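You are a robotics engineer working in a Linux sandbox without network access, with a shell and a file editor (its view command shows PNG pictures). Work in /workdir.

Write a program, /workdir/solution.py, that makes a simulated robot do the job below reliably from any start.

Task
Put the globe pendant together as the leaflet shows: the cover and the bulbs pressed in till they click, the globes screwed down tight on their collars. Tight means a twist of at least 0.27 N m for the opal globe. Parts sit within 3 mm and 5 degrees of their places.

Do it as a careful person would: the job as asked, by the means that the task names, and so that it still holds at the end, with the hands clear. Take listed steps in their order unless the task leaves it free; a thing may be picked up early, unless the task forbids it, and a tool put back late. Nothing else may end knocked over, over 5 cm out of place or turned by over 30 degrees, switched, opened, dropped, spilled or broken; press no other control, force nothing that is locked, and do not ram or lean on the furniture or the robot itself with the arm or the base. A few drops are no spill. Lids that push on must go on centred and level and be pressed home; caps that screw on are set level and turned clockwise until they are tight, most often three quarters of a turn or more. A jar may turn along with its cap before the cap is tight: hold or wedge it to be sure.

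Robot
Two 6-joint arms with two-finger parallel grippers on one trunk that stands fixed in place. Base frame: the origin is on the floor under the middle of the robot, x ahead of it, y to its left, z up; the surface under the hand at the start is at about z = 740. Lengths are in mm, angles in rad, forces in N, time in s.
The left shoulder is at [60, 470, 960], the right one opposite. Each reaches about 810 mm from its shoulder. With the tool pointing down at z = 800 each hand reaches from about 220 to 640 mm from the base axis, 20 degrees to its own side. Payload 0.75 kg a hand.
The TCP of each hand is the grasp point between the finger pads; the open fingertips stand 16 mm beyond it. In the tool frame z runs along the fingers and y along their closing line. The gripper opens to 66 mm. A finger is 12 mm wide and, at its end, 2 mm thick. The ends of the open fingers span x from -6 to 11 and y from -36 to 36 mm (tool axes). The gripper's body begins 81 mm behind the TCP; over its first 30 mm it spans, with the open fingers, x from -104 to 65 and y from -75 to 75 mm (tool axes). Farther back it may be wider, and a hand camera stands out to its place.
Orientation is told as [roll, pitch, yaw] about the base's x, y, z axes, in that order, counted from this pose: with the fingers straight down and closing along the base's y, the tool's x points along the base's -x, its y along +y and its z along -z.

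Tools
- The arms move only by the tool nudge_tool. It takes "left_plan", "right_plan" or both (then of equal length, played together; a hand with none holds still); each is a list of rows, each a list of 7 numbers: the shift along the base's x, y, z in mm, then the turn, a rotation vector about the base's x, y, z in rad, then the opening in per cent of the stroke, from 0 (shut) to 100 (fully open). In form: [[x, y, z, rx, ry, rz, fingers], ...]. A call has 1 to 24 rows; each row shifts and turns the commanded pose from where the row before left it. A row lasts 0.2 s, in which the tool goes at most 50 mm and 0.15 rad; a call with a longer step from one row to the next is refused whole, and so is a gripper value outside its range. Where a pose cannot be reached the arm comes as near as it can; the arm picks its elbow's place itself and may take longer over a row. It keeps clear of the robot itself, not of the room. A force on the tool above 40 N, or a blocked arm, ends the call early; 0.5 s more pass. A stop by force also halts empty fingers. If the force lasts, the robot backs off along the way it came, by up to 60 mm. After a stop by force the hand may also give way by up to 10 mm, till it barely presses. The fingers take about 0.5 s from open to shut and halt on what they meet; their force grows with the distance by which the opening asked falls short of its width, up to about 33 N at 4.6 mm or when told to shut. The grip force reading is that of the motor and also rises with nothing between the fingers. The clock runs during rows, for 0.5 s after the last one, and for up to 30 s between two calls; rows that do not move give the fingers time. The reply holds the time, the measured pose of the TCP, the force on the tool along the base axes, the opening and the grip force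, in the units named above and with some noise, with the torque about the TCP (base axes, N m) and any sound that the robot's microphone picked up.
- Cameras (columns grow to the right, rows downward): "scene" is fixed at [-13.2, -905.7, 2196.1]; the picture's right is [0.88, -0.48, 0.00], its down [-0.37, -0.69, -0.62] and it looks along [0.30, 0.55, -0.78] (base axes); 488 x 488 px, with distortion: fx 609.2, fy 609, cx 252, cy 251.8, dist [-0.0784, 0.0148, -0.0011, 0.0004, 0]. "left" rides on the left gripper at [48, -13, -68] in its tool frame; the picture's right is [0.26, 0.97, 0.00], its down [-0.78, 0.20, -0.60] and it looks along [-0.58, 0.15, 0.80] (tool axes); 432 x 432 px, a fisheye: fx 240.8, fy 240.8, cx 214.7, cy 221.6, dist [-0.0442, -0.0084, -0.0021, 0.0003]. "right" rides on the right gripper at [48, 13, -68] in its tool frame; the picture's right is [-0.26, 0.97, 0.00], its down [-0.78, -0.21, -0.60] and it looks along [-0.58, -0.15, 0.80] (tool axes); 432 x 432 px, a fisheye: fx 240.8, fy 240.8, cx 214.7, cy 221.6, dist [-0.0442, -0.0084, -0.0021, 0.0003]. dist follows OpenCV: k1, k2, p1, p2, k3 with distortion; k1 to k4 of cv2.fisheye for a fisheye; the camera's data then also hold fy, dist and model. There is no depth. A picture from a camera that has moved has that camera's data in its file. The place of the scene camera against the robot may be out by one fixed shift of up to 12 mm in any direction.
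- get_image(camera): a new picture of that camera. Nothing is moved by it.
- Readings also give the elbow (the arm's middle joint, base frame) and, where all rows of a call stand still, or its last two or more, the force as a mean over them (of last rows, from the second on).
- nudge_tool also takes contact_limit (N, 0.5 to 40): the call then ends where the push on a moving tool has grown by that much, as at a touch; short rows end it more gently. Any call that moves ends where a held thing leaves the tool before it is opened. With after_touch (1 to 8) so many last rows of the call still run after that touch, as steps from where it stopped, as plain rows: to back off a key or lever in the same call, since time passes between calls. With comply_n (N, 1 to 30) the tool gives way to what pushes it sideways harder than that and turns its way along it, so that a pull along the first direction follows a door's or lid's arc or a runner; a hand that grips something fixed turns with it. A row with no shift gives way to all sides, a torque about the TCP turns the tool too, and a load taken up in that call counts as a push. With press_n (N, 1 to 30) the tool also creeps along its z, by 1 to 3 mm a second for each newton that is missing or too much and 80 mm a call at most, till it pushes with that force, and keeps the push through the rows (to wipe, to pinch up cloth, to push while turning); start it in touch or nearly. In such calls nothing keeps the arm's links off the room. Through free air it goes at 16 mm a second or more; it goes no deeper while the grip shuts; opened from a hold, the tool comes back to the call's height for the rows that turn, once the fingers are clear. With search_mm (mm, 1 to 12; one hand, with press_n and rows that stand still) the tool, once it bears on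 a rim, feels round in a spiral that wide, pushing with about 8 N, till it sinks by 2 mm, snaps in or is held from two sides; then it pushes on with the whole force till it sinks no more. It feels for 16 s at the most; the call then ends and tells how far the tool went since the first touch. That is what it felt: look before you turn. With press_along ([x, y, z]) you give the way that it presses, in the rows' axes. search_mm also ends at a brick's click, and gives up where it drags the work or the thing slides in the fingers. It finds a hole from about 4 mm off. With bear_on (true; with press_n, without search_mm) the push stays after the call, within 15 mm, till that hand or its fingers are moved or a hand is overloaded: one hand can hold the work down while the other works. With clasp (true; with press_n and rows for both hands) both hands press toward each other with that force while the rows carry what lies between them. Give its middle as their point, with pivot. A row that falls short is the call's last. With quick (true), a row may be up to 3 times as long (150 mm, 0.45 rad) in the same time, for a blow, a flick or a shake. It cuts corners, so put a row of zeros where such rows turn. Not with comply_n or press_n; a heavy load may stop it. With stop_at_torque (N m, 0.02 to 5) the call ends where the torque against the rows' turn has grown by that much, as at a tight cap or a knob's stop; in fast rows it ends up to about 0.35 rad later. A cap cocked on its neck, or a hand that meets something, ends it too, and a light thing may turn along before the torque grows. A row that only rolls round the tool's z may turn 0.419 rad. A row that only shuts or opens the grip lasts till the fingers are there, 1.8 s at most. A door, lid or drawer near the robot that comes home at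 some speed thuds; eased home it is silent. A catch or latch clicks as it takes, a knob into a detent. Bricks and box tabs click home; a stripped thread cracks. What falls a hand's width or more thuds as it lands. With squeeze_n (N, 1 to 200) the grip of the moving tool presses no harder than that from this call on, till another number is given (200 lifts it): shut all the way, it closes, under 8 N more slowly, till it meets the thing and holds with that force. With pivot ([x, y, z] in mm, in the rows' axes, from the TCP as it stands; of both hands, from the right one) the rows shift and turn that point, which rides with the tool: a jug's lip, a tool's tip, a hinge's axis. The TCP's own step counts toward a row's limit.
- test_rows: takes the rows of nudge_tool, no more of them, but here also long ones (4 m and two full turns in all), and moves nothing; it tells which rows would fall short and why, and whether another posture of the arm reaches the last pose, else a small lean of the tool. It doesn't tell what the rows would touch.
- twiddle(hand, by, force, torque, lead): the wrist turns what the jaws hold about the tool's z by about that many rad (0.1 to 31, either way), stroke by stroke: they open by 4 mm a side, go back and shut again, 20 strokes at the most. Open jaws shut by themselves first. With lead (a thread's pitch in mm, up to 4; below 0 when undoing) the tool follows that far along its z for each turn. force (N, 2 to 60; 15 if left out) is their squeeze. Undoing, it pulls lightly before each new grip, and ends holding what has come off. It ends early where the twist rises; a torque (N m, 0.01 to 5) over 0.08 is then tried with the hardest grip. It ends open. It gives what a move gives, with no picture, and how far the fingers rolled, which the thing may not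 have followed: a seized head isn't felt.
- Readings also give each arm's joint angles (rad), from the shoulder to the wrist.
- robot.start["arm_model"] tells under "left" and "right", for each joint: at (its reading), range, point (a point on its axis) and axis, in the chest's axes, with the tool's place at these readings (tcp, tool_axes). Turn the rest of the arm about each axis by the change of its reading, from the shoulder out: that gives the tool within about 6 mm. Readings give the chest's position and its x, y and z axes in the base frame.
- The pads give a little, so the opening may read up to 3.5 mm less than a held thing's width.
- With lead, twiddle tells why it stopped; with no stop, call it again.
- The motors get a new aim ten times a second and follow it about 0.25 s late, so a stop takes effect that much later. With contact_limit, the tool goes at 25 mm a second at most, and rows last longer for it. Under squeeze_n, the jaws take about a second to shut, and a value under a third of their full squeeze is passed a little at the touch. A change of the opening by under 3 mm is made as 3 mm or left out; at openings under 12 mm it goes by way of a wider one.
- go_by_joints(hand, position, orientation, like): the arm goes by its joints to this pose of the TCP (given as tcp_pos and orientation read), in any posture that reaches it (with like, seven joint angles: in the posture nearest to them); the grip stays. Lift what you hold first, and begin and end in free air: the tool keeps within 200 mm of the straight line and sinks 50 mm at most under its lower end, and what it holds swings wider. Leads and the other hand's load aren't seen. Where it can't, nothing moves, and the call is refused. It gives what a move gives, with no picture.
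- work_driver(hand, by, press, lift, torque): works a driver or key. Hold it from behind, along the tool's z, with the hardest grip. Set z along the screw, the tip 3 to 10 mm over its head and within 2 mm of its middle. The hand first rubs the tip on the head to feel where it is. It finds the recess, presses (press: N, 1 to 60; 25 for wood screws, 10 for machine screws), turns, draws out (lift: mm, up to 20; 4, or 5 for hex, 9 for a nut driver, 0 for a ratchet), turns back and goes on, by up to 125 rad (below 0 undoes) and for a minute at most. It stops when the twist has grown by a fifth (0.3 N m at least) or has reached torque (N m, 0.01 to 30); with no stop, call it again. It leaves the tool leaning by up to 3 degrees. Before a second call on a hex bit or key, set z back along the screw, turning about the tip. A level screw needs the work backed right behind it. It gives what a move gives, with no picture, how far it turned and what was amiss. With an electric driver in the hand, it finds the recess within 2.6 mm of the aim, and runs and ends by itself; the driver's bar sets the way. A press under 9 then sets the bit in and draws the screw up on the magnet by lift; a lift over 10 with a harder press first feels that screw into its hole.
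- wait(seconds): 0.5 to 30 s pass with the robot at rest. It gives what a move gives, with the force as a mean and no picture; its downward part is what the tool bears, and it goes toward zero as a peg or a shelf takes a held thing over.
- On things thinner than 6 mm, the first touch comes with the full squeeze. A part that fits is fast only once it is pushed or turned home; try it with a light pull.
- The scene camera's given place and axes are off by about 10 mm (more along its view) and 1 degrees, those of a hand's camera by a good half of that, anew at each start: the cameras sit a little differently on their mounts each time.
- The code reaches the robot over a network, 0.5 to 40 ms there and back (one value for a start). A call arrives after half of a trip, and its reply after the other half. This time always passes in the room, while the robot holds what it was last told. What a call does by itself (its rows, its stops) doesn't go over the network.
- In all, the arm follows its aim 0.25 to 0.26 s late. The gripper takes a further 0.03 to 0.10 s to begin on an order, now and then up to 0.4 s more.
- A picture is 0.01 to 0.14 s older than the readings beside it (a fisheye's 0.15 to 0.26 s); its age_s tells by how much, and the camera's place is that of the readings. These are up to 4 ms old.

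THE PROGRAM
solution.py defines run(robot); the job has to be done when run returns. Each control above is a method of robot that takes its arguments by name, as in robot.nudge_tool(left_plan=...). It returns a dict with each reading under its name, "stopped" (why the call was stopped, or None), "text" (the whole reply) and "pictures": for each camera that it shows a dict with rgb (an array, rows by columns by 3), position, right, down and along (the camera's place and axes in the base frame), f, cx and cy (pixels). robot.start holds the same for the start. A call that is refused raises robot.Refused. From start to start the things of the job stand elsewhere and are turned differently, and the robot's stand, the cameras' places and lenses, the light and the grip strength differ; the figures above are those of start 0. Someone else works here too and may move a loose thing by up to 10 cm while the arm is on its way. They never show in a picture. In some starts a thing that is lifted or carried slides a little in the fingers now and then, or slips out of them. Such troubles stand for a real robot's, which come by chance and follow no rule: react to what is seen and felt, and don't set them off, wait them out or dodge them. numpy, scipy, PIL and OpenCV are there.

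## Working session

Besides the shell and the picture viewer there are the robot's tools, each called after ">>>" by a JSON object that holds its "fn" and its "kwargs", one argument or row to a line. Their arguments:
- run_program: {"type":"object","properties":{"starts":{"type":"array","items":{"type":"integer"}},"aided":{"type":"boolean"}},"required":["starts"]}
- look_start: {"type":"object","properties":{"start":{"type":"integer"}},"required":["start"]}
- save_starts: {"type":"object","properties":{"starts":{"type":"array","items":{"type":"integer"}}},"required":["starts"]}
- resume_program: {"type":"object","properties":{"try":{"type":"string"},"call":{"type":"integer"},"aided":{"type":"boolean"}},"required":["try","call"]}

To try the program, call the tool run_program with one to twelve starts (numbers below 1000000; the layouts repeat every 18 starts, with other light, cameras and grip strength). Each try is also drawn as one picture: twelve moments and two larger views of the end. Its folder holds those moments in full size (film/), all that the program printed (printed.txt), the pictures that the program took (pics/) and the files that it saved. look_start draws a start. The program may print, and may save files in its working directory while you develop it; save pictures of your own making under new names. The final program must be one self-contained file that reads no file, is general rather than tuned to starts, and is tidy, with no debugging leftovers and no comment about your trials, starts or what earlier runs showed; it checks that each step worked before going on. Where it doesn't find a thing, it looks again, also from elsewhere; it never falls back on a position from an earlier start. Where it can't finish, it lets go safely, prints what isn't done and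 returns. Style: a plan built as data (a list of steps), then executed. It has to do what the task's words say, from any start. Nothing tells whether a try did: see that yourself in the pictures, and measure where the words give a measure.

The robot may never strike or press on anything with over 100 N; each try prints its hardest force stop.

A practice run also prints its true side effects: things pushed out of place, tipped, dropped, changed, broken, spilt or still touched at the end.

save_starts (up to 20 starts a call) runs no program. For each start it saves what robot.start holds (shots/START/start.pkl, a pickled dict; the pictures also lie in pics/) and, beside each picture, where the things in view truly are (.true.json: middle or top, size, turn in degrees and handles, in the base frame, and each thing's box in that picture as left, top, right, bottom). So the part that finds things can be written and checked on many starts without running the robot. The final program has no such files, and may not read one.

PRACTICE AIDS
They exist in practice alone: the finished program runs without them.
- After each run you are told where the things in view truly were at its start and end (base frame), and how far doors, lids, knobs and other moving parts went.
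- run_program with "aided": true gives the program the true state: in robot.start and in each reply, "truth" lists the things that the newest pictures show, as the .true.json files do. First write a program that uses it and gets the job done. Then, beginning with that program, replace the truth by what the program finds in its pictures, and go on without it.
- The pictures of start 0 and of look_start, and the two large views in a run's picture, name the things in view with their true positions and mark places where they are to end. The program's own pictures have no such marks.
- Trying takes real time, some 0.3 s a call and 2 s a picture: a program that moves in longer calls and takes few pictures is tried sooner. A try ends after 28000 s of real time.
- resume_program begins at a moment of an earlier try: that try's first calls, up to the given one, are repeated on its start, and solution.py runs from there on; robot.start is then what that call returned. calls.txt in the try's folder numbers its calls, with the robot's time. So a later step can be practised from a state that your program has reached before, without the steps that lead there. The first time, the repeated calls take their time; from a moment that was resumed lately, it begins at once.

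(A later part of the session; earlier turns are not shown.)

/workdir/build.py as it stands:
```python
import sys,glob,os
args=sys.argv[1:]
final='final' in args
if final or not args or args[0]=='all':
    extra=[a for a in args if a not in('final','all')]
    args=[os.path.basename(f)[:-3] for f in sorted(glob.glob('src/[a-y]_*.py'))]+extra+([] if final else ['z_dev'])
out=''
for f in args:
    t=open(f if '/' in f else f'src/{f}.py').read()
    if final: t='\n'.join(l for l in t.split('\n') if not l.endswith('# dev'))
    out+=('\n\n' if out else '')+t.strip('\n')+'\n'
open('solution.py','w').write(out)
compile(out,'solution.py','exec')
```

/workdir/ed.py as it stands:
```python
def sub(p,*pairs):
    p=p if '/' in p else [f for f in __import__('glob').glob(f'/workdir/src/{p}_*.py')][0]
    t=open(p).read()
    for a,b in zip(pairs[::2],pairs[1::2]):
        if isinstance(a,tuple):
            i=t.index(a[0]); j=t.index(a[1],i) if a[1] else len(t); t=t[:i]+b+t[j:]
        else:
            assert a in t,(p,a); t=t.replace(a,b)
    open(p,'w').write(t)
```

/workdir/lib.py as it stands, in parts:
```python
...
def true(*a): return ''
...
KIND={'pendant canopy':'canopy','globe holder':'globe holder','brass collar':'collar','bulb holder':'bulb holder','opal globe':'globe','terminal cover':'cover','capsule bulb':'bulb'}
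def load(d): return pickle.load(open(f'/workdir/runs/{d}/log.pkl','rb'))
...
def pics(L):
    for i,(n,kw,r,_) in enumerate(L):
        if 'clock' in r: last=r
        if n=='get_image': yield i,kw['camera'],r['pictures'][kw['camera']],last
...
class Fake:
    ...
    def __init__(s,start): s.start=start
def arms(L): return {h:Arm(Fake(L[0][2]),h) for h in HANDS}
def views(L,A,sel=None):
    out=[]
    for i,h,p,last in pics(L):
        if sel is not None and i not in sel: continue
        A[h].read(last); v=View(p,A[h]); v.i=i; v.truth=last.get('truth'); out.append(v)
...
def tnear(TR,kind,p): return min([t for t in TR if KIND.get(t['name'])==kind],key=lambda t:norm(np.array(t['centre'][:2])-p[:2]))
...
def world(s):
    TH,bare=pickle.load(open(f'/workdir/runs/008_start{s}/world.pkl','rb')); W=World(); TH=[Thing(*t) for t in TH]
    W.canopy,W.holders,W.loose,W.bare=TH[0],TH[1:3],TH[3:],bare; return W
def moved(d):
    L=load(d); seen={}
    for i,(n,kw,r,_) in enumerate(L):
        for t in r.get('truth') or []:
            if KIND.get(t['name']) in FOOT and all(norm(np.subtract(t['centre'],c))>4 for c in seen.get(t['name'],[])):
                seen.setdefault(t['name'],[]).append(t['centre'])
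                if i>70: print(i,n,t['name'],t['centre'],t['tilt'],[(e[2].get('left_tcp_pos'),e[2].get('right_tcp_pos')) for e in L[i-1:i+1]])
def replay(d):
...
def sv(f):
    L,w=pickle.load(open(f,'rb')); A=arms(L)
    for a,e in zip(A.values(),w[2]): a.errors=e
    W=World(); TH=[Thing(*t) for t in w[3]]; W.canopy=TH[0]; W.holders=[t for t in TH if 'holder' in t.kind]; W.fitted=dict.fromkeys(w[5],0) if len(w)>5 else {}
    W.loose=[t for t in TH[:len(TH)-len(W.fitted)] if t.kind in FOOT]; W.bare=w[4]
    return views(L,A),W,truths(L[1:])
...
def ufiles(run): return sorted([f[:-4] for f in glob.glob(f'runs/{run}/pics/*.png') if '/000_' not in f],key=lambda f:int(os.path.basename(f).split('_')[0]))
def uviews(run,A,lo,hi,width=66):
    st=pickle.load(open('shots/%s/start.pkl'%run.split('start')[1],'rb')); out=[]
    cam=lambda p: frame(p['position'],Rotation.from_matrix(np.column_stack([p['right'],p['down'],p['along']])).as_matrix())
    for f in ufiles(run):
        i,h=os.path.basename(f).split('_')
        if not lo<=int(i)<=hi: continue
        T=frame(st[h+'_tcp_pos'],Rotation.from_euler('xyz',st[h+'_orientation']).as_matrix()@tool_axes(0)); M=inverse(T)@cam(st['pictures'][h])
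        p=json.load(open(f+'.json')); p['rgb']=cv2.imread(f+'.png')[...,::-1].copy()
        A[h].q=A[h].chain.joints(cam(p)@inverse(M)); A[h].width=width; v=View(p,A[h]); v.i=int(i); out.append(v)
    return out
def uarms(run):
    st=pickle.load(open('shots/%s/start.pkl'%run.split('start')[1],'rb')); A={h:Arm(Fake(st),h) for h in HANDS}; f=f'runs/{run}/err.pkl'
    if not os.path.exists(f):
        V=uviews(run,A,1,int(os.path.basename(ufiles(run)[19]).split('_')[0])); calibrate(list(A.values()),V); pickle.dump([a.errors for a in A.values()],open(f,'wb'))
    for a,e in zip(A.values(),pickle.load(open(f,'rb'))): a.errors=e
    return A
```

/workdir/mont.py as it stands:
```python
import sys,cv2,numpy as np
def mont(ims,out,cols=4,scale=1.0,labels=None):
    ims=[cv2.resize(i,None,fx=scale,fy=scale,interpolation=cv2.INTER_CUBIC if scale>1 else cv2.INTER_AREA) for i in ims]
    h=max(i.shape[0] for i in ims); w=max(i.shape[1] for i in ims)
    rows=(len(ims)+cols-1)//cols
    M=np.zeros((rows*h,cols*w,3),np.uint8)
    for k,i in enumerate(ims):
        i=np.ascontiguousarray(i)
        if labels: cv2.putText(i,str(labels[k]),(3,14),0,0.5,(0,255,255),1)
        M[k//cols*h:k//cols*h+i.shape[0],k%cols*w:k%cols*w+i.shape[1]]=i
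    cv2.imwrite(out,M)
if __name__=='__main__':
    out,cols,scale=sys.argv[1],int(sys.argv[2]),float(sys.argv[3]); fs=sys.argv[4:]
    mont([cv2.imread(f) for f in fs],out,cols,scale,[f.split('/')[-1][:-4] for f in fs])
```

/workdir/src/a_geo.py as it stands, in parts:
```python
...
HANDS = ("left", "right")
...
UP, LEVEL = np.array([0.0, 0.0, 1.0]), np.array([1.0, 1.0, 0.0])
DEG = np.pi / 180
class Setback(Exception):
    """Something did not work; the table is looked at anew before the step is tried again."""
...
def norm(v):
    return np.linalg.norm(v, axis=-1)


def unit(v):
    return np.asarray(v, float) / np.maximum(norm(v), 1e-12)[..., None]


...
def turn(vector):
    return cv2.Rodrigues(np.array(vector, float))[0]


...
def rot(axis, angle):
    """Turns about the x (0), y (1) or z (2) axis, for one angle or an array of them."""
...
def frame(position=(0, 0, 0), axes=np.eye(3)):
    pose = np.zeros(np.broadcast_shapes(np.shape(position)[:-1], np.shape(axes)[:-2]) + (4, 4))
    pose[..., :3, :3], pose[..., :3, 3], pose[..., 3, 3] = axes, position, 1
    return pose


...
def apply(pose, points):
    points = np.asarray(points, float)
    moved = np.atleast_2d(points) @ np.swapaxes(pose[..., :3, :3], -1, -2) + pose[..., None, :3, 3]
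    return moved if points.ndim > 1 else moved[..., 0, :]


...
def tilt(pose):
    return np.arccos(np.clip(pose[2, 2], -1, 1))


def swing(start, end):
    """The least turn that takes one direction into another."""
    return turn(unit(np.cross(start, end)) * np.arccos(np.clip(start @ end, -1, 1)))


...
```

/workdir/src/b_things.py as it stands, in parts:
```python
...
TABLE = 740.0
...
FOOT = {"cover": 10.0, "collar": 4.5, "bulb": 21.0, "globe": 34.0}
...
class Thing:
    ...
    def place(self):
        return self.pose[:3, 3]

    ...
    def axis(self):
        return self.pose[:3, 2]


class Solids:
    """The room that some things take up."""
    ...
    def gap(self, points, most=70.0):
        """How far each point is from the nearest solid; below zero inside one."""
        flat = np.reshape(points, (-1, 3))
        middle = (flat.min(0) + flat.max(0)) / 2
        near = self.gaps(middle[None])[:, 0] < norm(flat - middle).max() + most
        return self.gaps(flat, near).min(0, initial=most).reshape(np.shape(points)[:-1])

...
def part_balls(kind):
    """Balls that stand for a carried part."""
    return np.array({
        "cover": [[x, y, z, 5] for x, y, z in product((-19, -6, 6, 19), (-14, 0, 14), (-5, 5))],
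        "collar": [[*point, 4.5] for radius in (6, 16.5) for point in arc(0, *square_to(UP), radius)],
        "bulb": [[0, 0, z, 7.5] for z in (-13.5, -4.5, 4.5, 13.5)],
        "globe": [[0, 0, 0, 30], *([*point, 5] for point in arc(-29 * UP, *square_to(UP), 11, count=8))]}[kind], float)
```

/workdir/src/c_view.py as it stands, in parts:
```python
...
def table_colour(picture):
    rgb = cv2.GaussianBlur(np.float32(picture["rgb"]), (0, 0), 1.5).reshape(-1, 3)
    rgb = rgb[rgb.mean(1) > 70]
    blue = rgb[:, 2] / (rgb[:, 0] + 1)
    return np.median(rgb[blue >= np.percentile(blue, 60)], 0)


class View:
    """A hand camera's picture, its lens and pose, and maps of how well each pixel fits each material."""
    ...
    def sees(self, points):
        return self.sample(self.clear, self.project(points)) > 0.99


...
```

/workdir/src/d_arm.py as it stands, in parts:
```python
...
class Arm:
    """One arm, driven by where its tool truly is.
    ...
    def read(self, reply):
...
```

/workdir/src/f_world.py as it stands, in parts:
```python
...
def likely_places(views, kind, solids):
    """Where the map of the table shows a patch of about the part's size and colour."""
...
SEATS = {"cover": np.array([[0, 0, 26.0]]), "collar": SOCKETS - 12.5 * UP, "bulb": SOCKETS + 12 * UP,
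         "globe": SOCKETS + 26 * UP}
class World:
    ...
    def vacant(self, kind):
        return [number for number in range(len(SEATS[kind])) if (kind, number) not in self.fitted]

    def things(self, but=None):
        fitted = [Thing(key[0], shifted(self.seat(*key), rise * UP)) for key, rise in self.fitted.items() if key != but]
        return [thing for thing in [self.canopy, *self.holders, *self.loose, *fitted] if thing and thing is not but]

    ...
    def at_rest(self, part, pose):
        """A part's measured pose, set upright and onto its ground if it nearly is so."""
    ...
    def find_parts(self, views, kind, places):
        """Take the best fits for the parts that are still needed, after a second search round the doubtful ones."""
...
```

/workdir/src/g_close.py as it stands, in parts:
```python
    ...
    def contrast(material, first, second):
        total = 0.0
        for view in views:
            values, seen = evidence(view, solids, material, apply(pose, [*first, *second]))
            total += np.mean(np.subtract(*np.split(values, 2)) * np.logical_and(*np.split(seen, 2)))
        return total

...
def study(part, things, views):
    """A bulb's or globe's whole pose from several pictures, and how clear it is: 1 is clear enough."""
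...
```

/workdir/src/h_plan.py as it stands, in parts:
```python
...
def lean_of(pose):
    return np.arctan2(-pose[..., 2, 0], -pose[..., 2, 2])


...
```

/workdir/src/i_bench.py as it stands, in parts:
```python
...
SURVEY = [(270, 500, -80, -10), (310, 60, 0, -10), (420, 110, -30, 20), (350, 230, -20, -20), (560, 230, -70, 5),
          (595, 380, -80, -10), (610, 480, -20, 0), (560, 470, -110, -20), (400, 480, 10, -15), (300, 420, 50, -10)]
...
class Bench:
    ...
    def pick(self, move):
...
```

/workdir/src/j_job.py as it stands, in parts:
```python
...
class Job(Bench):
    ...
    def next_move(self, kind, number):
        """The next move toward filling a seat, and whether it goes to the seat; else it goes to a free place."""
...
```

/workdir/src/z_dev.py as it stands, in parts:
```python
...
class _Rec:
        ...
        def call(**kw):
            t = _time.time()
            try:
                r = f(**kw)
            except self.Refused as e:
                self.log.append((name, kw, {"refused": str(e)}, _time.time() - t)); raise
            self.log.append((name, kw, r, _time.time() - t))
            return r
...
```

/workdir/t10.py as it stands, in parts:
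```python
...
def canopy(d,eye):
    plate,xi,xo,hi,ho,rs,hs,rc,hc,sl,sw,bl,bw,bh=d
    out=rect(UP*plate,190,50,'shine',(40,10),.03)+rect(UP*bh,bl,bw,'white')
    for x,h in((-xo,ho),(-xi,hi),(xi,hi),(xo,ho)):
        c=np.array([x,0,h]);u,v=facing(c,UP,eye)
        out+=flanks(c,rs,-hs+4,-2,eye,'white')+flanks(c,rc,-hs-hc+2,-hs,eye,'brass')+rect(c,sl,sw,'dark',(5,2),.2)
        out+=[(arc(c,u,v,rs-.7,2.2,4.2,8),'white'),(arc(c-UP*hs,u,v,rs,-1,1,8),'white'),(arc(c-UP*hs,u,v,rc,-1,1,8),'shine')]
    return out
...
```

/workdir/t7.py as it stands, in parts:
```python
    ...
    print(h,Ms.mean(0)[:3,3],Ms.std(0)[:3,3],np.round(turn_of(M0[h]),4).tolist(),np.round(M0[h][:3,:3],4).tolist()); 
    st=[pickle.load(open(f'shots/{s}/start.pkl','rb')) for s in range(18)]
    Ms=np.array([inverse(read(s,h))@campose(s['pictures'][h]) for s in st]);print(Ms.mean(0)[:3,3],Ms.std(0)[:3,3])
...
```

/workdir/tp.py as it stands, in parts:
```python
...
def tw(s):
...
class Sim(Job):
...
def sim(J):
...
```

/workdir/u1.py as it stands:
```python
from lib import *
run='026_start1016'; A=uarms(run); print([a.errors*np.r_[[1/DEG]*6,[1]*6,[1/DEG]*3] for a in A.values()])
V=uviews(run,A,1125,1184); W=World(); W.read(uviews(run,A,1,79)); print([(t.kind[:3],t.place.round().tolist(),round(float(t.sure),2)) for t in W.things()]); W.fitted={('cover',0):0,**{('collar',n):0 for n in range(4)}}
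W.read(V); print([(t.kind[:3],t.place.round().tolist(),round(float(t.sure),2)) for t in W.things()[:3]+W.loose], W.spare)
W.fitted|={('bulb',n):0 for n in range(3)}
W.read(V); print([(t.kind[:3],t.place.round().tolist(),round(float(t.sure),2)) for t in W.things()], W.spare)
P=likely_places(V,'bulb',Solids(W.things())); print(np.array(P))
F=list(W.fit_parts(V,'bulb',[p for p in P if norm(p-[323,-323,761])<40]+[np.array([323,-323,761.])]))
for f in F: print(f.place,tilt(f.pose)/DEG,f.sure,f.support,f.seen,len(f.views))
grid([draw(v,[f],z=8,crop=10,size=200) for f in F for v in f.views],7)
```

```bash
cd /workdir && cat > u4.py <<'EOF'
from lib import *
np.set_printoptions(precision=2)
R=[]
for d in sorted(glob.glob('runs/02[2-6]_*')):
    run=d[5:]; F=ufiles(run)[:20]
    if len(F)<20: continue
    for k,h in enumerate(HANDS):
        rd=lambda f: table_colour({'rgb':cv2.imread(f+'.png')[...,::-1]})
        s=rd(f'{d}/pics/000_{h}'); C=np.array([rd(f) for f in F[10*k:10*k+10]]); C=np.vstack([C,np.median(C,0)]); r=np.log(C/s)
        if run=='026_start1016' and k: print(C); continue
        R.append([r[:,0]-r[:,2],r.mean(1)])
R=np.array(R); print(R.shape)
for k,n in enumerate(('warm','light')):
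    print(n); print(np.percentile(R[:,k],[0,5,50,95,100],axis=0))
print('vs median'); D=R-R[...,-1:]
for k,n in enumerate(('warm','light')):
    print(n); print(np.percentile(D[:,k],[0,5,50,95,100],axis=0))
EOF
python3 u4.py
```

```text
[[137.84 159.63 192.8 ]
 [118.72 138.96 170.48]
 [114.57 133.1  162.12]
 [131.75 153.71 186.88]
 [121.03 140.03 170.27]
 [120.87 140.81 171.43]
 [110.68 128.34 156.47]
 [128.72 149.01 180.56]
 [120.2  140.32 171.55]
 [130.33 151.59 183.61]
 [120.95 140.56 171.49]]
(51, 2, 11)
warm
[[-0.01 -0.01 -0.01 -0.02 -0.01 -0.02 -0.01 -0.03 -0.01 -0.01 -0.01]
 [-0.01 -0.01 -0.   -0.01 -0.01 -0.01  0.   -0.02 -0.01 -0.01 -0.01]
 [ 0.02  0.    0.02  0.02  0.02  0.01  0.02  0.01  0.    0.02  0.01]
 [ 0.04  0.02  0.03  0.03  0.04  0.03  0.04  0.03  0.02  0.03  0.03]
 [ 0.05  0.02  0.04  0.04  0.05  0.05  0.04  0.04  0.02  0.04  0.04]]
light
[[-0.06 -0.11 -0.21 -0.12 -0.21 -0.19 -0.14 -0.28 -0.17 -0.03 -0.13]
 [-0.05 -0.08 -0.18 -0.04 -0.14 -0.16 -0.12 -0.2  -0.08 -0.01 -0.09]
 [ 0.15  0.06 -0.01  0.18  0.02  0.07  0.05  0.05  0.05  0.14  0.08]
 [ 0.25  0.23  0.09  0.28  0.17  0.23  0.18  0.17  0.15  0.24  0.14]
 [ 0.43  0.26  0.13  0.31  0.19  0.34  0.25  0.25  0.24  0.25  0.18]]
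vs median
warm
[[-0.02 -0.05 -0.02 -0.04 -0.02 -0.03 -0.01 -0.03 -0.05 -0.03  0.  ]
 [-0.01 -0.03 -0.01 -0.02 -0.01 -0.02 -0.   -0.02 -0.03 -0.03  0.  ]
 [ 0.   -0.01  0.    0.    0.   -0.    0.01 -0.01 -0.01  0.    0.  ]
 [ 0.02  0.01  0.02  0.02  0.02  0.01  0.02  0.01  0.01  0.02  0.  ]
 [ 0.03  0.02  0.02  0.02  0.02  0.02  0.03  0.01  0.01  0.03  0.  ]]
light
[[-0.04 -0.17 -0.25 -0.11 -0.2  -0.18 -0.13 -0.24 -0.15 -0.16  0.  ]
 [-0.01 -0.11 -0.21 -0.03 -0.12 -0.12 -0.11 -0.18 -0.13 -0.02  0.  ]
 [ 0.07  0.01 -0.08  0.09 -0.03  0.   -0.02 -0.03 -0.01  0.08  0.  ]
 [ 0.19  0.13 -0.02  0.18  0.04  0.13  0.05  0.06  0.12  0.16  0.  ]
 [ 0.25  0.19 -0.01  0.23  0.05  0.15  0.11  0.08  0.16  0.17  0.  ]]
```

```bash
cd /workdir && cat > /tmp/e3.py <<'EOF'
from ed import sub
sub('c', '''def table_colour(picture):
''', '''def table_colour(picture):
    """The colour of the table in a picture that shows mostly table."""
''',
'''        rgb = np.float32(picture["rgb"])
        ratio = np.log((cv2.GaussianBlur(rgb, (0, 0), 0.6) + 8) / (arm.table_colour + 8))
''','''        rgb, table = np.float32(picture["rgb"]), np.float32(np.percentile(arm.table_colours, 25, 0))
        ratio = np.log((cv2.GaussianBlur(rgb, (0, 0), 0.6) + 8) / (table + 8))
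''', "rgb / arm.table_colour.mean()", "rgb / table.mean()")
sub('d', '''        self.table_colour = table_colour(robot.start["pictures"][hand])
        self.errors = np.zeros(15)
''', '''        self.errors, self.table_colours = np.zeros(15), []
''', '''        return View(self.call("get_image", camera=self.hand)["pictures"][self.hand], self)
''', '''        picture = self.call("get_image", camera=self.hand)["pictures"][self.hand]
        if len(self.table_colours) < len(SURVEY):
            self.table_colours.append(table_colour(picture))
        return View(picture, self)
''')
sub('g', '''    if tilt(pose) > 45 * DEG and contrast("plain", [15 * UP, 17 * UP], [-7 * UP, -9 * UP]) > 0:
''', '''    on_its_base = tilt(pose) < 45 * DEG and pose[2, 3] > TABLE + FOOT["bulb"] - 4
    if not on_its_base and contrast("plain", [15 * UP, 17 * UP], [-7 * UP, -9 * UP]) > 0:
''')
sub('h', '''    axes = turn((slant - tilt(part.pose)) * unit(np.cross(UP, part.axis))) @ part.pose[:3, :3]
''', '''    outward = unit(part.axis * LEVEL if part.axis[2] > -0.97 else [1, 0, 0])
    axes = swing(part.axis, np.cos(slant) * UP + np.sin(slant) * outward) @ part.pose[:3, :3]
''')
EOF
PYTHONPATH=. python3 /tmp/e3.py && python3 - <<'EOF'
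s=open('/workdir/lib.py').read()
s=s.replace("def arms(L): return {h:Arm(Fake(L[0][2]),h) for h in HANDS}","""def arms(L):
    A={h:Arm(Fake(L[0][2]),h) for h in HANDS}
    for h in HANDS:
        P=[p for i,hh,p,_ in pics(L) if hh==h][:10]; A[h].table_colours=[table_colour(p) for p in (P if len(P)==10 else [L[0][2]['pictures'][h]])]
    return A""")
s=s.replace("""; f=f'runs/{run}/err.pkl'
""","""; f=f'runs/{run}/err.pkl'
    for k,h in enumerate(HANDS): A[h].table_colours=[table_colour({'rgb':cv2.imread(g+'.png')[...,::-1]}) for g in ufiles(run)[10*k:10*k+10]]
""")
open('/workdir/lib.py','w').write(s)
EOF
rm runs/026_start1016/err.pkl; cat >> u1.py <<'EOF'
b=[p for p in W.loose if p.kind=='bulb'][0]
pose,cl=study(b,W.things(),sorted([v for v in V if v.sees(b.place)],key=lambda v:norm(v.eye-b.place))[:4]); print(pose,tilt(pose)/DEG,cl)
b.pose=W.at_rest(b,pose); b.inspected=True
J=Job.__new__(Job); J.arms=list(A.values()); J.world=W; t=time.time()
m,ts=J.next_move('bulb',3); print(ts,m.cost,m.arm.hand,m.part.kind,m.goal,lean_of(m.pick.pose)/DEG,lean_of(m.put.pose)/DEG,m.pick.pose,time.time()-t)
EOF
python3 u1.py
```

```text
[array([ 1.9, -0.5, -0. , -4.3,  0.9,  0.8,  2.5,  0.3, -3.1,  2.5,  1.3,  2. , -0.1, -0. ,  0.2]), array([  0.2,  -0.1,  -0.8,  -0. ,  -1.1,  -1.8,  -2.5,  -0.3,  -7.8, -11.5,   4.7,   0.6,   0.4,   0.1,   0.2])]
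[('can', [527.0, 48.0, 740.0], 0.7), ('glo', [486.0, 402.0, 740.0], 0.85), ('bul', [510.0, -266.0, 740.0], 0.85), ('glo', [614.0, 420.0, 777.0], 0.9), ('glo', [504.0, 507.0, 778.0], 0.89), ('glo', [338.0, 338.0, 774.0], 0.87), ('glo', [643.0, 130.0, 774.0], 0.71), ('cov', [332.0, 41.0, 750.0], 0.9), ('col', [398.0, -67.0, 744.0], 0.93), ('col', [326.0, 128.0, 744.0], 0.86), ('col', [624.0, -288.0, 744.0], 0.85), ('col', [423.0, -167.0, 744.0], 0.8), ('bul', [409.0, -172.0, 770.0], 0.73), ('bul', [624.0, -204.0, 761.0], 0.69), ('bul', [583.0, -261.0, 748.0], 0.61), ('bul', [628.0, -294.0, 763.0], 0.51)]
[('can', [527.0, 48.0, 740.0], 0.57), ('glo', [486.0, 402.0, 740.0], 0.87), ('bul', [511.0, -265.0, 740.0], 0.9), ('glo', [613.0, 420.0, 777.0], 0.84), ('glo', [504.0, 506.0, 778.0], 0.82), ('glo', [643.0, 130.0, 774.0], 0.77), ('glo', [338.0, 339.0, 774.0], 0.67), ('bul', [330.0, -322.0, 755.0], 0.71)] {'globe': [], 'cover': [], 'collar': [], 'bulb': []}
[('can', [527.0, 48.0, 740.0], 0.59), ('glo', [486.0, 402.0, 740.0], 0.87), ('bul', [511.0, -265.0, 740.0], 0.9), ('glo', [613.0, 420.0, 777.0], 0.84), ('glo', [504.0, 506.0, 778.0], 0.82), ('glo', [643.0, 130.0, 774.0], 0.78), ('glo', [338.0, 339.0, 774.0], 0.67), ('bul', [330.0, -322.0, 755.0], 0.71), ('cov', [527.0, 48.0, 766.0], 1.0), ('col', [520.0, -102.0, 819.0], 1.0), ('col', [535.0, 197.0, 820.0], 1.0), ('col', [524.0, -12.0, 854.0], 1.0), ('col', [530.0, 108.0, 855.0], 1.0), ('bul', [520.0, -102.0, 844.0], 1.0), ('bul', [535.0, 197.0, 844.0], 1.0), ('bul', [524.0, -12.0, 879.0], 1.0)] {'globe': [], 'cover': [], 'collar': [], 'bulb': []}
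[[ 667.5 -615.   798. ]
 [ 740.   -42.5  798. ]
 [ 675.   642.5  782. ]
 [ 190.  -557.5  766. ]
 [ 535.    52.5  790. ]
 [ 745.   215.   782. ]
 [ 737.5  -82.5  798. ]
 [ 812.5  632.5  798. ]
 [ 420.   485.   766. ]
 [ 737.5 -617.5  798. ]
 [ 187.5 -610.   798. ]
 [ 862.5  650.   774. ]
 [ 525.   -22.5  798. ]
 [ 560.    40.   766. ]
 [ 745.    40.   798. ]
 [ 532.5   30.   782. ]]
[ 327.9 -323.4  771.5] 12.22011188569381 0.4911242603550296 0.5763888888888888 0.72 4
[[   0.8   -0.6    0.   329.3]
 [  -0.6   -0.8   -0.  -321.9]
 [   0.    -0.    -1.   763.9]
 [   0.     0.     0.     1. ]] 178.85706681177848 6.915528032893227
False 8.206470214478992 right bulb [[ -0.5  -0.6   0.6 330. ]
 [ -0.4  -0.5  -0.8   0. ]
 [  0.8  -0.6   0.1 748.2]
 [  0.    0.    0.    1. ]] 55.0 -36.97335739037293 [[   0.6   -0.2   -0.8  335.8]
 [  -0.1   -1.     0.1 -323.1]
 [  -0.8    0.    -0.6  763.1]
 [   0.     0.     0.     1. ]] 0.9303066730499268
```

```bash
cd /workdir && ls sv | wc -l; cat par.sh; ls sv | tr '\n' ' ' | cut -c1-1500; cat > tcv.py <<'EOF'
from lib import *
import lib
fs=sorted(sum([glob.glob('sv/%s*.pkl'%p) for p in os.environ.get('P','0').split()],[]))[int(sys.argv[1])::2]
LP=lib.likely_places; got={}
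def lp(v,k,s,*a): got[k]=LP(v,k,s,*a); return got[k]
lib.likely_places=lp
for f in fs:
    V,W,T=sv(f); old=list(W.loose); t0=time.time(); got.clear(); W.read(V); o=''
    can=tnear(T,'canopy',W.canopy.place); off=(W.canopy.place-can['centre'])*LEVEL
    def d(p):
        t=tnear(T,p.kind,p.place); return f' {p.kind}{p.place.round()} s{p.sure:.2f} t{tilt(p.pose)/DEG:.0f} (err {norm(p.place-off-t["centre"]):.0f} t{t["tilt"]:.0f})'
    same=lambda a,b: a.kind==b.kind and norm(a.place-b.place)<2.5 and abs(tilt(a.pose)-tilt(b.pose))<.2
    o+=''.join('\n    -'+d(p) for p in old if not any(same(p,q) for q in W.loose))
    o+=''.join('\n    +'+d(p) for p in W.loose if not any(same(p,q) for q in old))
    o+=''.join('\n    BAD'+d(p) for p in W.loose if any(same(p,q) for q in old) and norm(p.place-off-tnear(T,p.kind,p.place)['centre'])>9)
    o+=''.join(f' short of {k}' for k in FOOT if sum(p.kind==k for p in W.loose)<len(W.vacant(k)))
    print(f[3:-4],[int(norm((np.array(got['bulb'])-p.place)[:,:2]).argmin()) for p in W.loose if p.kind=='bulb'],o,flush=True)
EOF
P="022 023 024" timeout 570 sh par.sh tcv.py 0 1
```

```text
74
export OMP_NUM_THREADS=1 OPENBLAS_NUM_THREADS=1
python3 $1 ${2:-0 1 2 3 4} > o1 2>&1 & python3 $1 ${3:-5 6 7 8} > o2 2>&1; wait; cat o1 o2
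019_start0_1177.pkl 019_start0_243.pkl 019_start0_370.pkl 019_start0_63.pkl 019_start12_338.pkl 019_start12_487.pkl 019_start12_63.pkl 019_start12_666.pkl 019_start1_1132.pkl 019_start1_1211.pkl 019_start1_1408.pkl 019_start1_2071.pkl 019_start1_63.pkl 019_start1_712.pkl 019_start2_454.pkl 019_start2_585.pkl 019_start2_63.pkl 019_start2_725.pkl 019_start5_209.pkl 019_start5_63.pkl 020_start10_63.pkl 020_start13_1036.pkl 020_start13_210.pkl 020_start13_491.pkl 020_start13_63.pkl 020_start13_720.pkl 020_start4_1137.pkl 020_start4_1201.pkl 020_start4_1272.pkl 020_start4_1334.pkl 020_start4_1396.pkl 020_start4_63.pkl 020_start6_63.pkl 020_start8_1018.pkl 020_start8_232.pkl 020_start8_350.pkl 020_start8_63.pkl 020_start9_1405.pkl 020_start9_1616.pkl 020_start9_1678.pkl 020_start9_491.pkl 020_start9_63.pkl 021_start14_63.pkl 021_start15_63.pkl 021_start2_63.pkl 021_start3_63.pkl 022_start19_63.pkl 022_start19_963.pkl 022_start22_135.pkl 022_start22_486.pkl 022_start22_63.pkl 022_start22_790.pkl 022_start23_256.pkl 022_start23_63.pkl 022_start34_63.pkl 023_start18_1063.pkl 023_start18_1205.pkl 023_start18_1543.pkl 023_start18_63.pkl 023_start18_676.pkl 023_start18_820.pkl 023_start25_135.pkl 023_start25_236.pkl 023_start25_436.pkl 023_start25_515.pkl 023_start25_63.pkl 023_start29_176.pkl 023_start29_291.pkl 023_start29_404.pkl 023_start29_517.pkl 023_start29_63.pkl 023_start29_630.pkl 023_start30_63.pkl 023_start33_63.pkl 
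022_start19_63 [3, 1, 2, 6] 
022_start22_135 [2, 0, 1, 3] 
022_start22_63 [2, 1, 0, 4] 
022_start23_256 [0, 1, 4, 3] 
022_start34_63 [2, 1, 3, 4] 
023_start18_1205 [7, 10] 
023_start18_63 [4, 0, 2, 5] 
023_start18_820 [3, 1, 0] 
023_start25_236 [1, 0, 2, 3] 
    - bulb[ 721. -680.  743.] s0.65 t89 (err 263 t0)
    + bulb[ 606. -186.  761.] s0.67 t0 (err 0 t0)
023_start25_515 [0, 1, 3, 2] 
023_start29_176 [0, 1, 2, 3] 
023_start29_404 [2, 3, 0, 1] 
023_start29_63 [3, 0, 2, 6] 
023_start30_63 [3, 0, 2, 1] 
022_start19_963 [] 
022_start22_486 [2, 0, 1, 3] 
    - bulb[ 689. -659.  747.] s0.60 t88 (err 293 t0)
    + bulb[ 436. -461.  765.] s0.62 t0 (err 5 t0)
022_start22_790 [0, 1] 
022_start23_63 [0, 1, 3, 2] 
023_start18_1063 [1] 
    - bulb[596. 613. 751.] s0.54 t90 (err 477 t0) short of bulb
023_start18_1543 [0] 
023_start18_676 [0, 3, 1] 
023_start25_135 [0, 1, 2, 3] 
    - cover[ 668. -249.  763.] s0.43 t88 (err 20 t0)
    + cover[ 679. -242.  750.] s0.93 t0 (err 2 t0)
023_start25_436 [1, 0, 5, 4] 
    - bulb[ 206. -173.  751.] s0.64 t92 (err 11 t91)
    + bulb[ 206. -179.  749.] s0.53 t91 (err 7 t91)
023_start25_63 [0, 1, 2, 3] 
    - cover[ 669. -249.  763.] s0.44 t90 (err 19 t0)
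    + cover[ 679. -242.  750.] s0.94 t0 (err 1 t0)
023_start29_291 [1, 2, 0, 3] 
023_start29_517 [1, 3, 2, 4] 
023_start29_630 [1, 2, 0, 3] 
023_start33_63 [2, 0, 3, 1] 
```

>>> {"fn": "save_starts", "kwargs": {
  "starts": [2000,2001,2002,2003,2004,2005,2006,2007,2008,2009,2010,2011,2012,2013,2014,2015,2016,2017,2018,2019]
}}

```text
shots/2000: start.pkl, pics/000_scene.true.json, pics/000_right.true.json, pics/000_left.true.json
shots/2001: start.pkl, pics/000_scene.true.json, pics/000_right.true.json, pics/000_left.true.json
shots/2002: start.pkl, pics/000_scene.true.json, pics/000_right.true.json, pics/000_left.true.json
shots/2003: start.pkl, pics/000_scene.true.json, pics/000_right.true.json, pics/000_left.true.json
shots/2004: start.pkl, pics/000_scene.true.json, pics/000_right.true.json, pics/000_left.true.json
shots/2005: start.pkl, pics/000_scene.true.json, pics/000_right.true.json, pics/000_left.true.json
shots/2006: start.pkl, pics/000_scene.true.json, pics/000_right.true.json, pics/000_left.true.json
shots/2007: start.pkl, pics/000_scene.true.json, pics/000_right.true.json, pics/000_left.true.json
shots/2008: start.pkl, pics/000_scene.true.json, pics/000_right.true.json, pics/000_left.true.json
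shots/2009: start.pkl, pics/000_scene.true.json, pics/000_right.true.json, pics/000_left.true.json
shots/2010: start.pkl, pics/000_scene.true.json, pics/000_right.true.json, pics/000_left.true.json
shots/2011: start.pkl, pics/000_scene.true.json, pics/000_right.true.json, pics/000_left.true.json
shots/2012: start.pkl, pics/000_scene.true.json, pics/000_right.true.json, pics/000_left.true.json
shots/2013: start.pkl, pics/000_scene.true.json, pics/000_right.true.json, pics/000_left.true.json
shots/2014: start.pkl, pics/000_scene.true.json, pics/000_right.true.json, pics/000_left.true.json
shots/2015: start.pkl, pics/000_scene.true.json, pics/000_right.true.json, pics/000_left.true.json
shots/2016: start.pkl, pics/000_scene.true.json, pics/000_right.true.json, pics/000_left.true.json
shots/2017: start.pkl, pics/000_scene.true.json, pics/000_right.true.json, pics/000_left.true.json
shots/2018: start.pkl, pics/000_scene.true.json, pics/000_right.true.json, pics/000_left.true.json
shots/2019: start.pkl, pics/000_scene.true.json, pics/000_right.true.json, pics/000_left.true.json
```

```bash
cd /workdir; cat tp.py
```

```text
from lib import *
TT=pickle.load(open('truth.pkl','rb')); st=pickle.load(open('shots/0/start.pkl','rb'))
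def tw(s):
    W=World(); rng=np.random.default_rng(s)
    for t in TT[s%18]:
        k=KIND.get(t['name']); p=np.array(t['centre']); R=rot(2,t['yaw']*DEG)
        if not k: continue
        if k in('collar','globe'): R=np.eye(3)
        if t['tilt']>3: R=rot(2,rng.uniform(0,7))@rot(0,t['tilt']*DEG)@rot(2,rng.uniform(0,7))
        if k=='globe': p=p+2*R[:,2]
        if k=='collar': p[2]+=.5
        if k in FOOT: W.loose.append(Thing(k,frame(p,R)))
        elif k=='canopy': W.canopy=Thing(k,frame([*p[:2],740],rot(2,np.pi)@R))
        else: W.holders.append(Thing(k,frame([*p[:2],740],R)))
    if s>=18:
        by=np.r_[rng.normal(0,4,2),0]
        for t in W.things(): t.pose=shifted(t.pose,by)
        for _ in range(50):
            p=W.loose[rng.integers(len(W.loose))]; b=part_balls(p.kind); c=apply(p.pose,b[:,:3]); d=rot(2,rng.uniform(0,7))[0]*rng.uniform(40,100)
            if (c[:,2]-b[:,3]).min()<743 and (Solids(W.things(p)).gap(c+d)-b[:,3]).min()>8 and 200<(p.place+d)[0]<640 and abs((p.place+d)[1])<560: p.pose=shifted(p.pose,d); break
    g=table_grid(0); W.usable=np.minimum(g[...,0]-170,600-abs(g[...,1])); return W
def d(m): return f'{m.arm.hand[0]}{lean_of(m.pick.pose)/DEG:.0f}/{m.pick.cost:.0f},{m.put.cost:.0f}'
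class Sim(Job):
    o=''
    def inspect(s,p): p.inspected=True
    def pick(s,m): s.world.loose.remove(m.part)
    def put_down(s,m): s.world.loose.append(Thing(m.part.kind,m.goal,parkings=m.part.parkings+1)); s.o+=f' [{m.part.kind[:3]} {d(m)}]'+('w%.0f'%(np.arcsin(min(1,abs(m.pick.pose[:,1]@m.part.pose[:,1])))/DEG) if m.part.kind=='bulb' else '')+(str(m.goal[:2,3]) if os.environ.get('V') else '')
    def look_from(s,a,p):
        c=s.world.canopy; piv=max(apply(c.pose,[[156,0,0],[-156,0,0]]),key=lambda p:-a.side*p[1]); c.pose=frame(piv,rot(2,a.side*28/216))@frame(-piv)@c.pose; s.o+=' PULL'; raise StopIteration
    def draw_canopy(s):
        try: Job.draw_canopy(s)
        except StopIteration: pass
def sim(J):
    W=J.world
    try:
        for k in FOOT:
            if k==os.environ.get('R','collar'): J.make_room()
            J.o+=f' |'
            for n in W.vacant(k):
                m=J.fetch(k,n); J.o+=' '+d(m) if m.cost>7.5 or os.environ.get('V') else '.'; W.fitted[k,n]=0
                if k=='globe':
                    p=plan_strokes(J.arms,W,n); J.o+=f'({(p[2]-p[3])/DEG:.0f})' if p else '(NONE)'
    except Setback as e: J.o+=' FAIL '+str(e)
if __name__=='__main__':
 for s in map(int,sys.argv[1:]):
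    J=Sim(Fake(st)); W=J.world=tw(s); t0=time.time(); J.o=f'{s}:'; sim(J)
    print(J.o,'t%.0f'%(time.time()-t0),flush=True)
```

```bash
cd /workdir && grep -n "table_colours" src/*.py && grep -n "on_its_base\|outward = " src/*.py && cat shots/2000/pics/000_scene.true.json | cut -c1-600 && cat > u5.py <<'EOF'
from lib import *
TT=pickle.load(open('truth.pkl','rb'))
def shot(s):
    T={}
    for f in glob.glob(f'shots/{s}/pics/*.true.json'):
        j=json.load(open(f)); j=j if isinstance(j,list) else j['things']
        for t in j: T[t['name'],tuple(t['centre'])]=t
    return pickle.load(open(f'shots/{s}/start.pkl','rb')),list(T.values())
if __name__=='__main__':
  for s in sorted(map(int,os.listdir('shots')),key=lambda s:(s%18,s)):
    st,T=shot(s); P=[t for t in T if KIND.get(t['name']) in FOOT]
    new=[t for t in P if min(norm(np.subtract(t['centre'],u['centre'])) for u in TT[s%18] if u['name']==t['name'])>25]
    c=[t['centre'][:2] for t in T if 'canopy' in t['name']]
    print(s%18,s,*[np.int32(st[h+'_tcp_pos']) for h in HANDS],'%.1f'%np.abs([st[h+'_orientation'] for h in HANDS]).max(),c,len(P),[(KIND[t['name']],t['centre'],t['tilt']) for t in new])
EOF
python3 u5.py
```

```text
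src/c_view.py:21:        rgb, table = np.float32(picture["rgb"]), np.float32(np.percentile(arm.table_colours, 25, 0))
src/d_arm.py:23:        self.errors, self.table_colours = np.zeros(15), []
src/d_arm.py:52:        if len(self.table_colours) < len(SURVEY):
src/d_arm.py:53:            self.table_colours.append(table_colour(picture))
src/g_close.py:17:    on_its_base = tilt(pose) < 45 * DEG and pose[2, 3] > TABLE + FOOT["bulb"] - 4
src/g_close.py:18:    if not on_its_base and contrast("plain", [15 * UP, 17 * UP], [-7 * UP, -9 * UP]) > 0:
src/h_plan.py:221:    outward = unit(part.axis * LEVEL if part.axis[2] > -0.97 else [1, 0, 0])
{"time_s": 0.0, "things": [{"name": "pendant canopy", "centre": [562.0, 60.0, 803.0], "size": [380.0, 100.0, 127.0], "yaw": -103.0, "tilt": 0, "foot_top_z": [740.0, 867.0], "box": [245, 245, 333, 315]}, {"name": "brass collar", "centre": [377.0, -81.0, 744.0], "size": [42.0, 40.0, 9.0], "yaw": 108.0, "tilt": 0, "foot_top_z": [740.0, 749.0], "box": [263, 317, 267, 328]}, {"name": "brass collar", "centre": [343.0, 192.0, 744.0], "size": [42.0, 40.0, 9.0], "yaw": -68.0, "tilt": 0, "foot_top_z": [740.0, 749.0], "box": [197, 278, 210, 288]}, {"name": "brass collar", "centre": [331.0, 117.0, 744.0],
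0 0 [328 127 985] [ 358 -212  994] 0.0 [[545.0, 8.0]] 13 []
0 2016 [ 329  125 1009] [ 330 -123 1052] 0.0 [[545.0, 8.0]] 13 []
1 1 [ 364  204 1028] [ 320 -146 1032] 0.0 [[570.0, 0.0]] 13 []
1 2017 [ 318  152 1027] [ 275  -87 1082] 0.0 [[570.0, 0.0]] 13 []
2 2 [ 332  117 1039] [ 323 -139 1023] 0.0 [[562.0, 60.0]] 13 []
2 2000 [ 328  129 1051] [ 374 -182  996] 0.0 [[562.0, 60.0]] 13 []
2 2018 [330 125 984] [ 386 -153  960] 0.0 [[562.0, 60.0]] 13 []
3 3 [ 350  227 1073] [347 -58 961] 0.0 [[549.0, 115.0]] 13 []
3 2001 [ 425  303 1022] [ 330 -122 1004] 0.0 [[549.0, 114.0]] 13 []
3 2019 [ 306  175 1068] [ 338  -95 1008] 0.0 [[549.0, 115.0]] 13 []
4 4 [ 275   82 1061] [ 399 -230  989] 0.0 [[577.0, -59.0]] 13 []
4 2002 [ 343   76 1024] [ 363 -205 1020] 0.0 [[577.0, -59.0]] 13 []
5 5 [ 330  122 1032] [ 366 -199 1021] 0.0 [[520.0, -50.0]] 13 []
5 2003 [331 120 983] [ 351 -225 1072] 0.0 [[520.0, -50.0]] 13 []
6 6 [351  11 960] [ 377 -271 1008] 0.0 [[600.0, -45.0]] 13 []
6 1014 [350  32 960] [ 416 -299 1001] 0.0 [[600.0, -45.0]] 13 []
6 2004 [352  10 991] [ 385 -374 1019] 0.0 [[600.0, -45.0]] 13 []
7 7 [ 346   61 1004] [ 445 -332 1016] 0.0 [[514.0, -39.0]] 13 []
7 1015 [ 279   67 1054] [ 361 -208 1040] 0.0 [[514.0, -39.0]] 13 []
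7 2005 [342  83 992] [ 370 -265 1005] 0.0 [[514.0, -39.0]] 13 []
8 8 [ 329  127 1024] [ 367 -198 1037] 0.0 [[523.0, 46.0]] 13 []
8 1016 [ 335  109 1027] [ 318 -724 1027] 0.0 [[523.0, 46.0]] 13 []
8 2006 [384 161 986] [ 372 -187  985] 0.0 [[523.0, 46.0]] 13 []
9 9 [ 333  117 1004] [ 367 -197 1039] 0.0 [[522.0, 113.0]] 13 []
9 1017 [ 328  130 1032] [ 273  -91 1081] 0.0 [[522.0, 113.0]] 13 []
9 2007 [ 325  137 1001] [ 369 -194 1025] 0.0 [[522.0, 113.0]] 13 []
10 10 [ 281   63 1055] [ 302 -182 1087] 0.0 [[520.0, -50.0]] 13 []
10 1018 [ 279   71 1057] [ 388 -298 1066] 0.0 [[520.0, -50.0]] 13 []
10 2008 [ 341   89 1017] [ 350 -226 1037] 0.0 [[520.0, -50.0]] 13 []
11 11 [ 324  140 1032] [ 335 -109 1031] 0.0 [[562.0, 103.0]] 13 []
11 2009 [ 357  215 1059] [ 342  -84 1026] 0.0 [[562.0, 103.0]] 13 []
12 12 [ 320  149 1034] [ 265 -114 1066] 0.0 [[572.0, -7.0]] 13 []
12 2010 [ 334  114 1028] [ 324 -138 1002] 0.0 [[572.0, -7.0]] 13 []
13 13 [ 324  140 1023] [ 267 -107 1062] 0.0 [[528.0, 39.0]] 12 []
13 2011 [ 412  277 1013] [ 337 -100 1039] 0.0 [[528.0, 39.0]] 13 [('bulb', [480.0, -398.0, 761.0], 0)]
14 14 [ 286   31 1052] [ 370 -332  997] 0.0 [[610.0, -114.0]] 13 []
14 2012 [ 351   21 1005] [ 394 -319 1092] 0.0 [[610.0, -114.0]] 13 []
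15 15 [ 343   76 1008] [ 410 -276 1008] 0.0 [[608.0, -117.0]] 13 []
15 2013 [ 281   65 1054] [ 440 -345 1015] 0.0 [[608.0, -117.0]] 13 []
16 16 [365 662 950] [ 306 -175 1070] 0.0 [[501.0, 12.0]] 13 []
16 2014 [365 662 950] [ 361 -207 1013] 0.0 [[501.0, 12.0]] 13 []
17 17 [ 343   76 1021] [ 367 -250 1020] 0.0 [[514.0, -51.0]] 13 []
17 2015 [349  40 960] [ 460 -302  996] 0.0 [[514.0, -51.0]] 13 []
```

```bash
cd /workdir && cat > /tmp/e4.py <<'EOF'
from ed import sub
sub('f', "def likely_places(views, kind, solids):", "def likely_places(views, kind, solids, effort):",
"[:16 if kind == \"bulb\" else 8]]", "[:effort * (16 if kind == \"bulb\" else 8)]]",
'''                self.find_parts(views, kind, places + likely_places(views, kind, Solids(self.things())))
''','''                places += likely_places(views, kind, Solids(self.things()), 4 if kind == self.missing else 1)
                self.find_parts(views, kind, places)
''',
'''        self.canopy, self.holders, self.loose, self.fitted = None, [], [], {}
''','''        self.canopy, self.holders, self.loose, self.fitted, self.missing = None, [], [], {}, None
''',
'''how high the part stands over it.
''','''how high the part stands over it.
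    missing is the kind of part that was needed but not found, and is searched for the harder.
''')
sub('j', '''                return move, False
            raise Setback(f"no {kind} was found")
''','''                return move, False
            world.missing = kind
            raise Setback(f"no {kind} was found")
''')
EOF
PYTHONPATH=. python3 /tmp/e4.py && python3 build.py final && python3 tu.py; cat > tp2.py <<'EOF'
from tp import *
def low(p): b=part_balls(p.kind); return (apply(p.pose,b[:,:3])[:,2]-b[:,3]).min()
def mixed(s):
    rng=np.random.default_rng(s); W=tw(int(rng.integers(18))); pool=[]
    for k in range(18):
        X=tw(k); pool+=[(p,X.canopy.place) for p in X.loose if low(p)<743 and Solids(X.holders).gap(p.place)>8]
    W.loose=[p for p in W.loose if Solids(W.holders).gap(np.r_[p.place[:2],745])<0]
    for k in FOOT:
        while sum(p.kind==k for p in W.loose)<len(SEATS[k]):
            p,c=pool[rng.integers(len(pool))]
            if p.kind!=k: continue
            q=Thing(k,frame(p.place+np.r_[rng.normal(0,12,2),0],rot(2,rng.uniform(0,7))@p.pose[:3,:3])); b=part_balls(k); q.pose[0,3]=min(q.pose[0,3],p.place[0]+5)
            if (Solids(W.things()).gap(apply(q.pose,b[:,:3]))-b[:,3]).min()>8 and q.place[0]<W.canopy.place[0]+190: W.loose.append(q)
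    return W
if __name__=='__main__':
  for s in range(int(sys.argv[1]),int(sys.argv[2])):
    J=Sim(Fake(st)); W=J.world=mixed(s); t0=time.time(); J.o=f'{s}:'; sim(J)
    bad='FAIL' in J.o or 'NONE' in J.o
    print(J.o if bad or os.environ.get('A') else f'{s}: ok p{J.o.count("[")} P{J.o.count("PULL")}',(W.canopy.place,[(p.kind,p.place.round().tolist(),round(tilt(p.pose)/DEG)) for p in W.loose]) if bad else '','t%.0f'%(time.time()-t0),flush=True,end='\n' if bad else ' | ')
EOF
timeout 570 sh par.sh tp2.py "100 125" "125 150"
```

```text
undefined set()
2120 lines
100: ok p5 P2  t21 | 101: ok p2 P2  t9 | 102: ok p2 P0  t10 | 103: ok p5 P0  t18 | 104: ok p2 P0  t4 | 105: ok p1 P0  t5 | 106: ok p2 P2  t7 | 107: ok p6 P2  t8 | 108: ok p4 P0  t10 | 109: ok p3 P0  t7 | 110: | [cov r-0/0,0]. [col l15/0,0] [col r5/0,0] PULL PULL PULL PULL |.... |.... | [glo l15/0,0].(280).(280).(280) FAIL a part is out of reach (array([439.3, -55.2, 740. ]), [('globe', [665.0, 12.0, 774.0], 0)]) t20
111: ok p4 P0  t10 | 112: ok p3 P0  t7 | 113: ok p1 P0  t8 | 114: ok p5 P2  t7 | 115: ok p2 P0  t8 | 116: ok p3 P0  t14 | 117: ok p2 P0  t9 | 118: ok p4 P2  t19 | 119: ok p2 P0  t12 | 120: ok p2 P0  t11 | 121: ok p3 P0  t16 | 122: ok p2 P0  t10 | 123: ok p1 P2  t8 | 124: ok p3 P0  t15 | 125: ok p3 P2  t8 | 126: ok p3 P0  t10 | 127: ok p5 P0  t10 | 128: | [cov l5/0,0]. PULL PULL [bul r-0/0,0]w77 PULL PULL |.... |.... |.(280).(280).(152) FAIL a part is out of reach (array([492.2,   6. , 740. ]), [('globe', [676.0, 32.0, 774.0], 0)]) t11
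129: ok p4 P0  t8 | 130: ok p11 P2  t19 | 131: ok p2 P0  t6 | 132: | [col r15/0,0] FAIL a part is out of reach (array([ 608., -117.,  740.]), [('cover', [712.0, -182.0, 750.0], 0), ('collar', [357.0, 108.0, 744.0], 0), ('collar', [418.0, -254.0, 744.0], 0), ('collar', [340.0, -97.0, 744.0], 0), ('bulb', [466.0, -493.0, 761.0], 0), ('bulb', [546.0, -409.0, 761.0], 0), ('bulb', [414.0, -395.0, 761.0], 0), ('bulb', [380.0, -224.0, 761.0], 0), ('globe', [366.0, 393.0, 774.0], 0), ('globe', [487.0, 493.0, 774.0], 0), ('globe', [341.0, 240.0, 774.0], 0), ('globe', [546.0, 368.0, 774.0], 0), ('collar', [310.0, 10.0, 744.0], 0)]) t1
133: ok p2 P0  t7 | 134: ok p3 P0  t15 | 135: ok p7 P2  t30 | 136: ok p4 P0  t14 | 137: ok p4 P2  t9 | 138: ok p3 P0  t10 | 139: ok p3 P0  t12 | 140: ok p4 P0  t12 | 141: ok p3 P0  t15 | 142: ok p2 P0  t14 | 143: ok p3 P0  t13 | 144: ok p1 P0  t8 | 145: ok p4 P0  t10 | 146: ok p2 P0  t10 | 147: ok p8 P2  t25 | 148: ok p5 P2  t16 | 149: ok p4 P2  t14 | 
```

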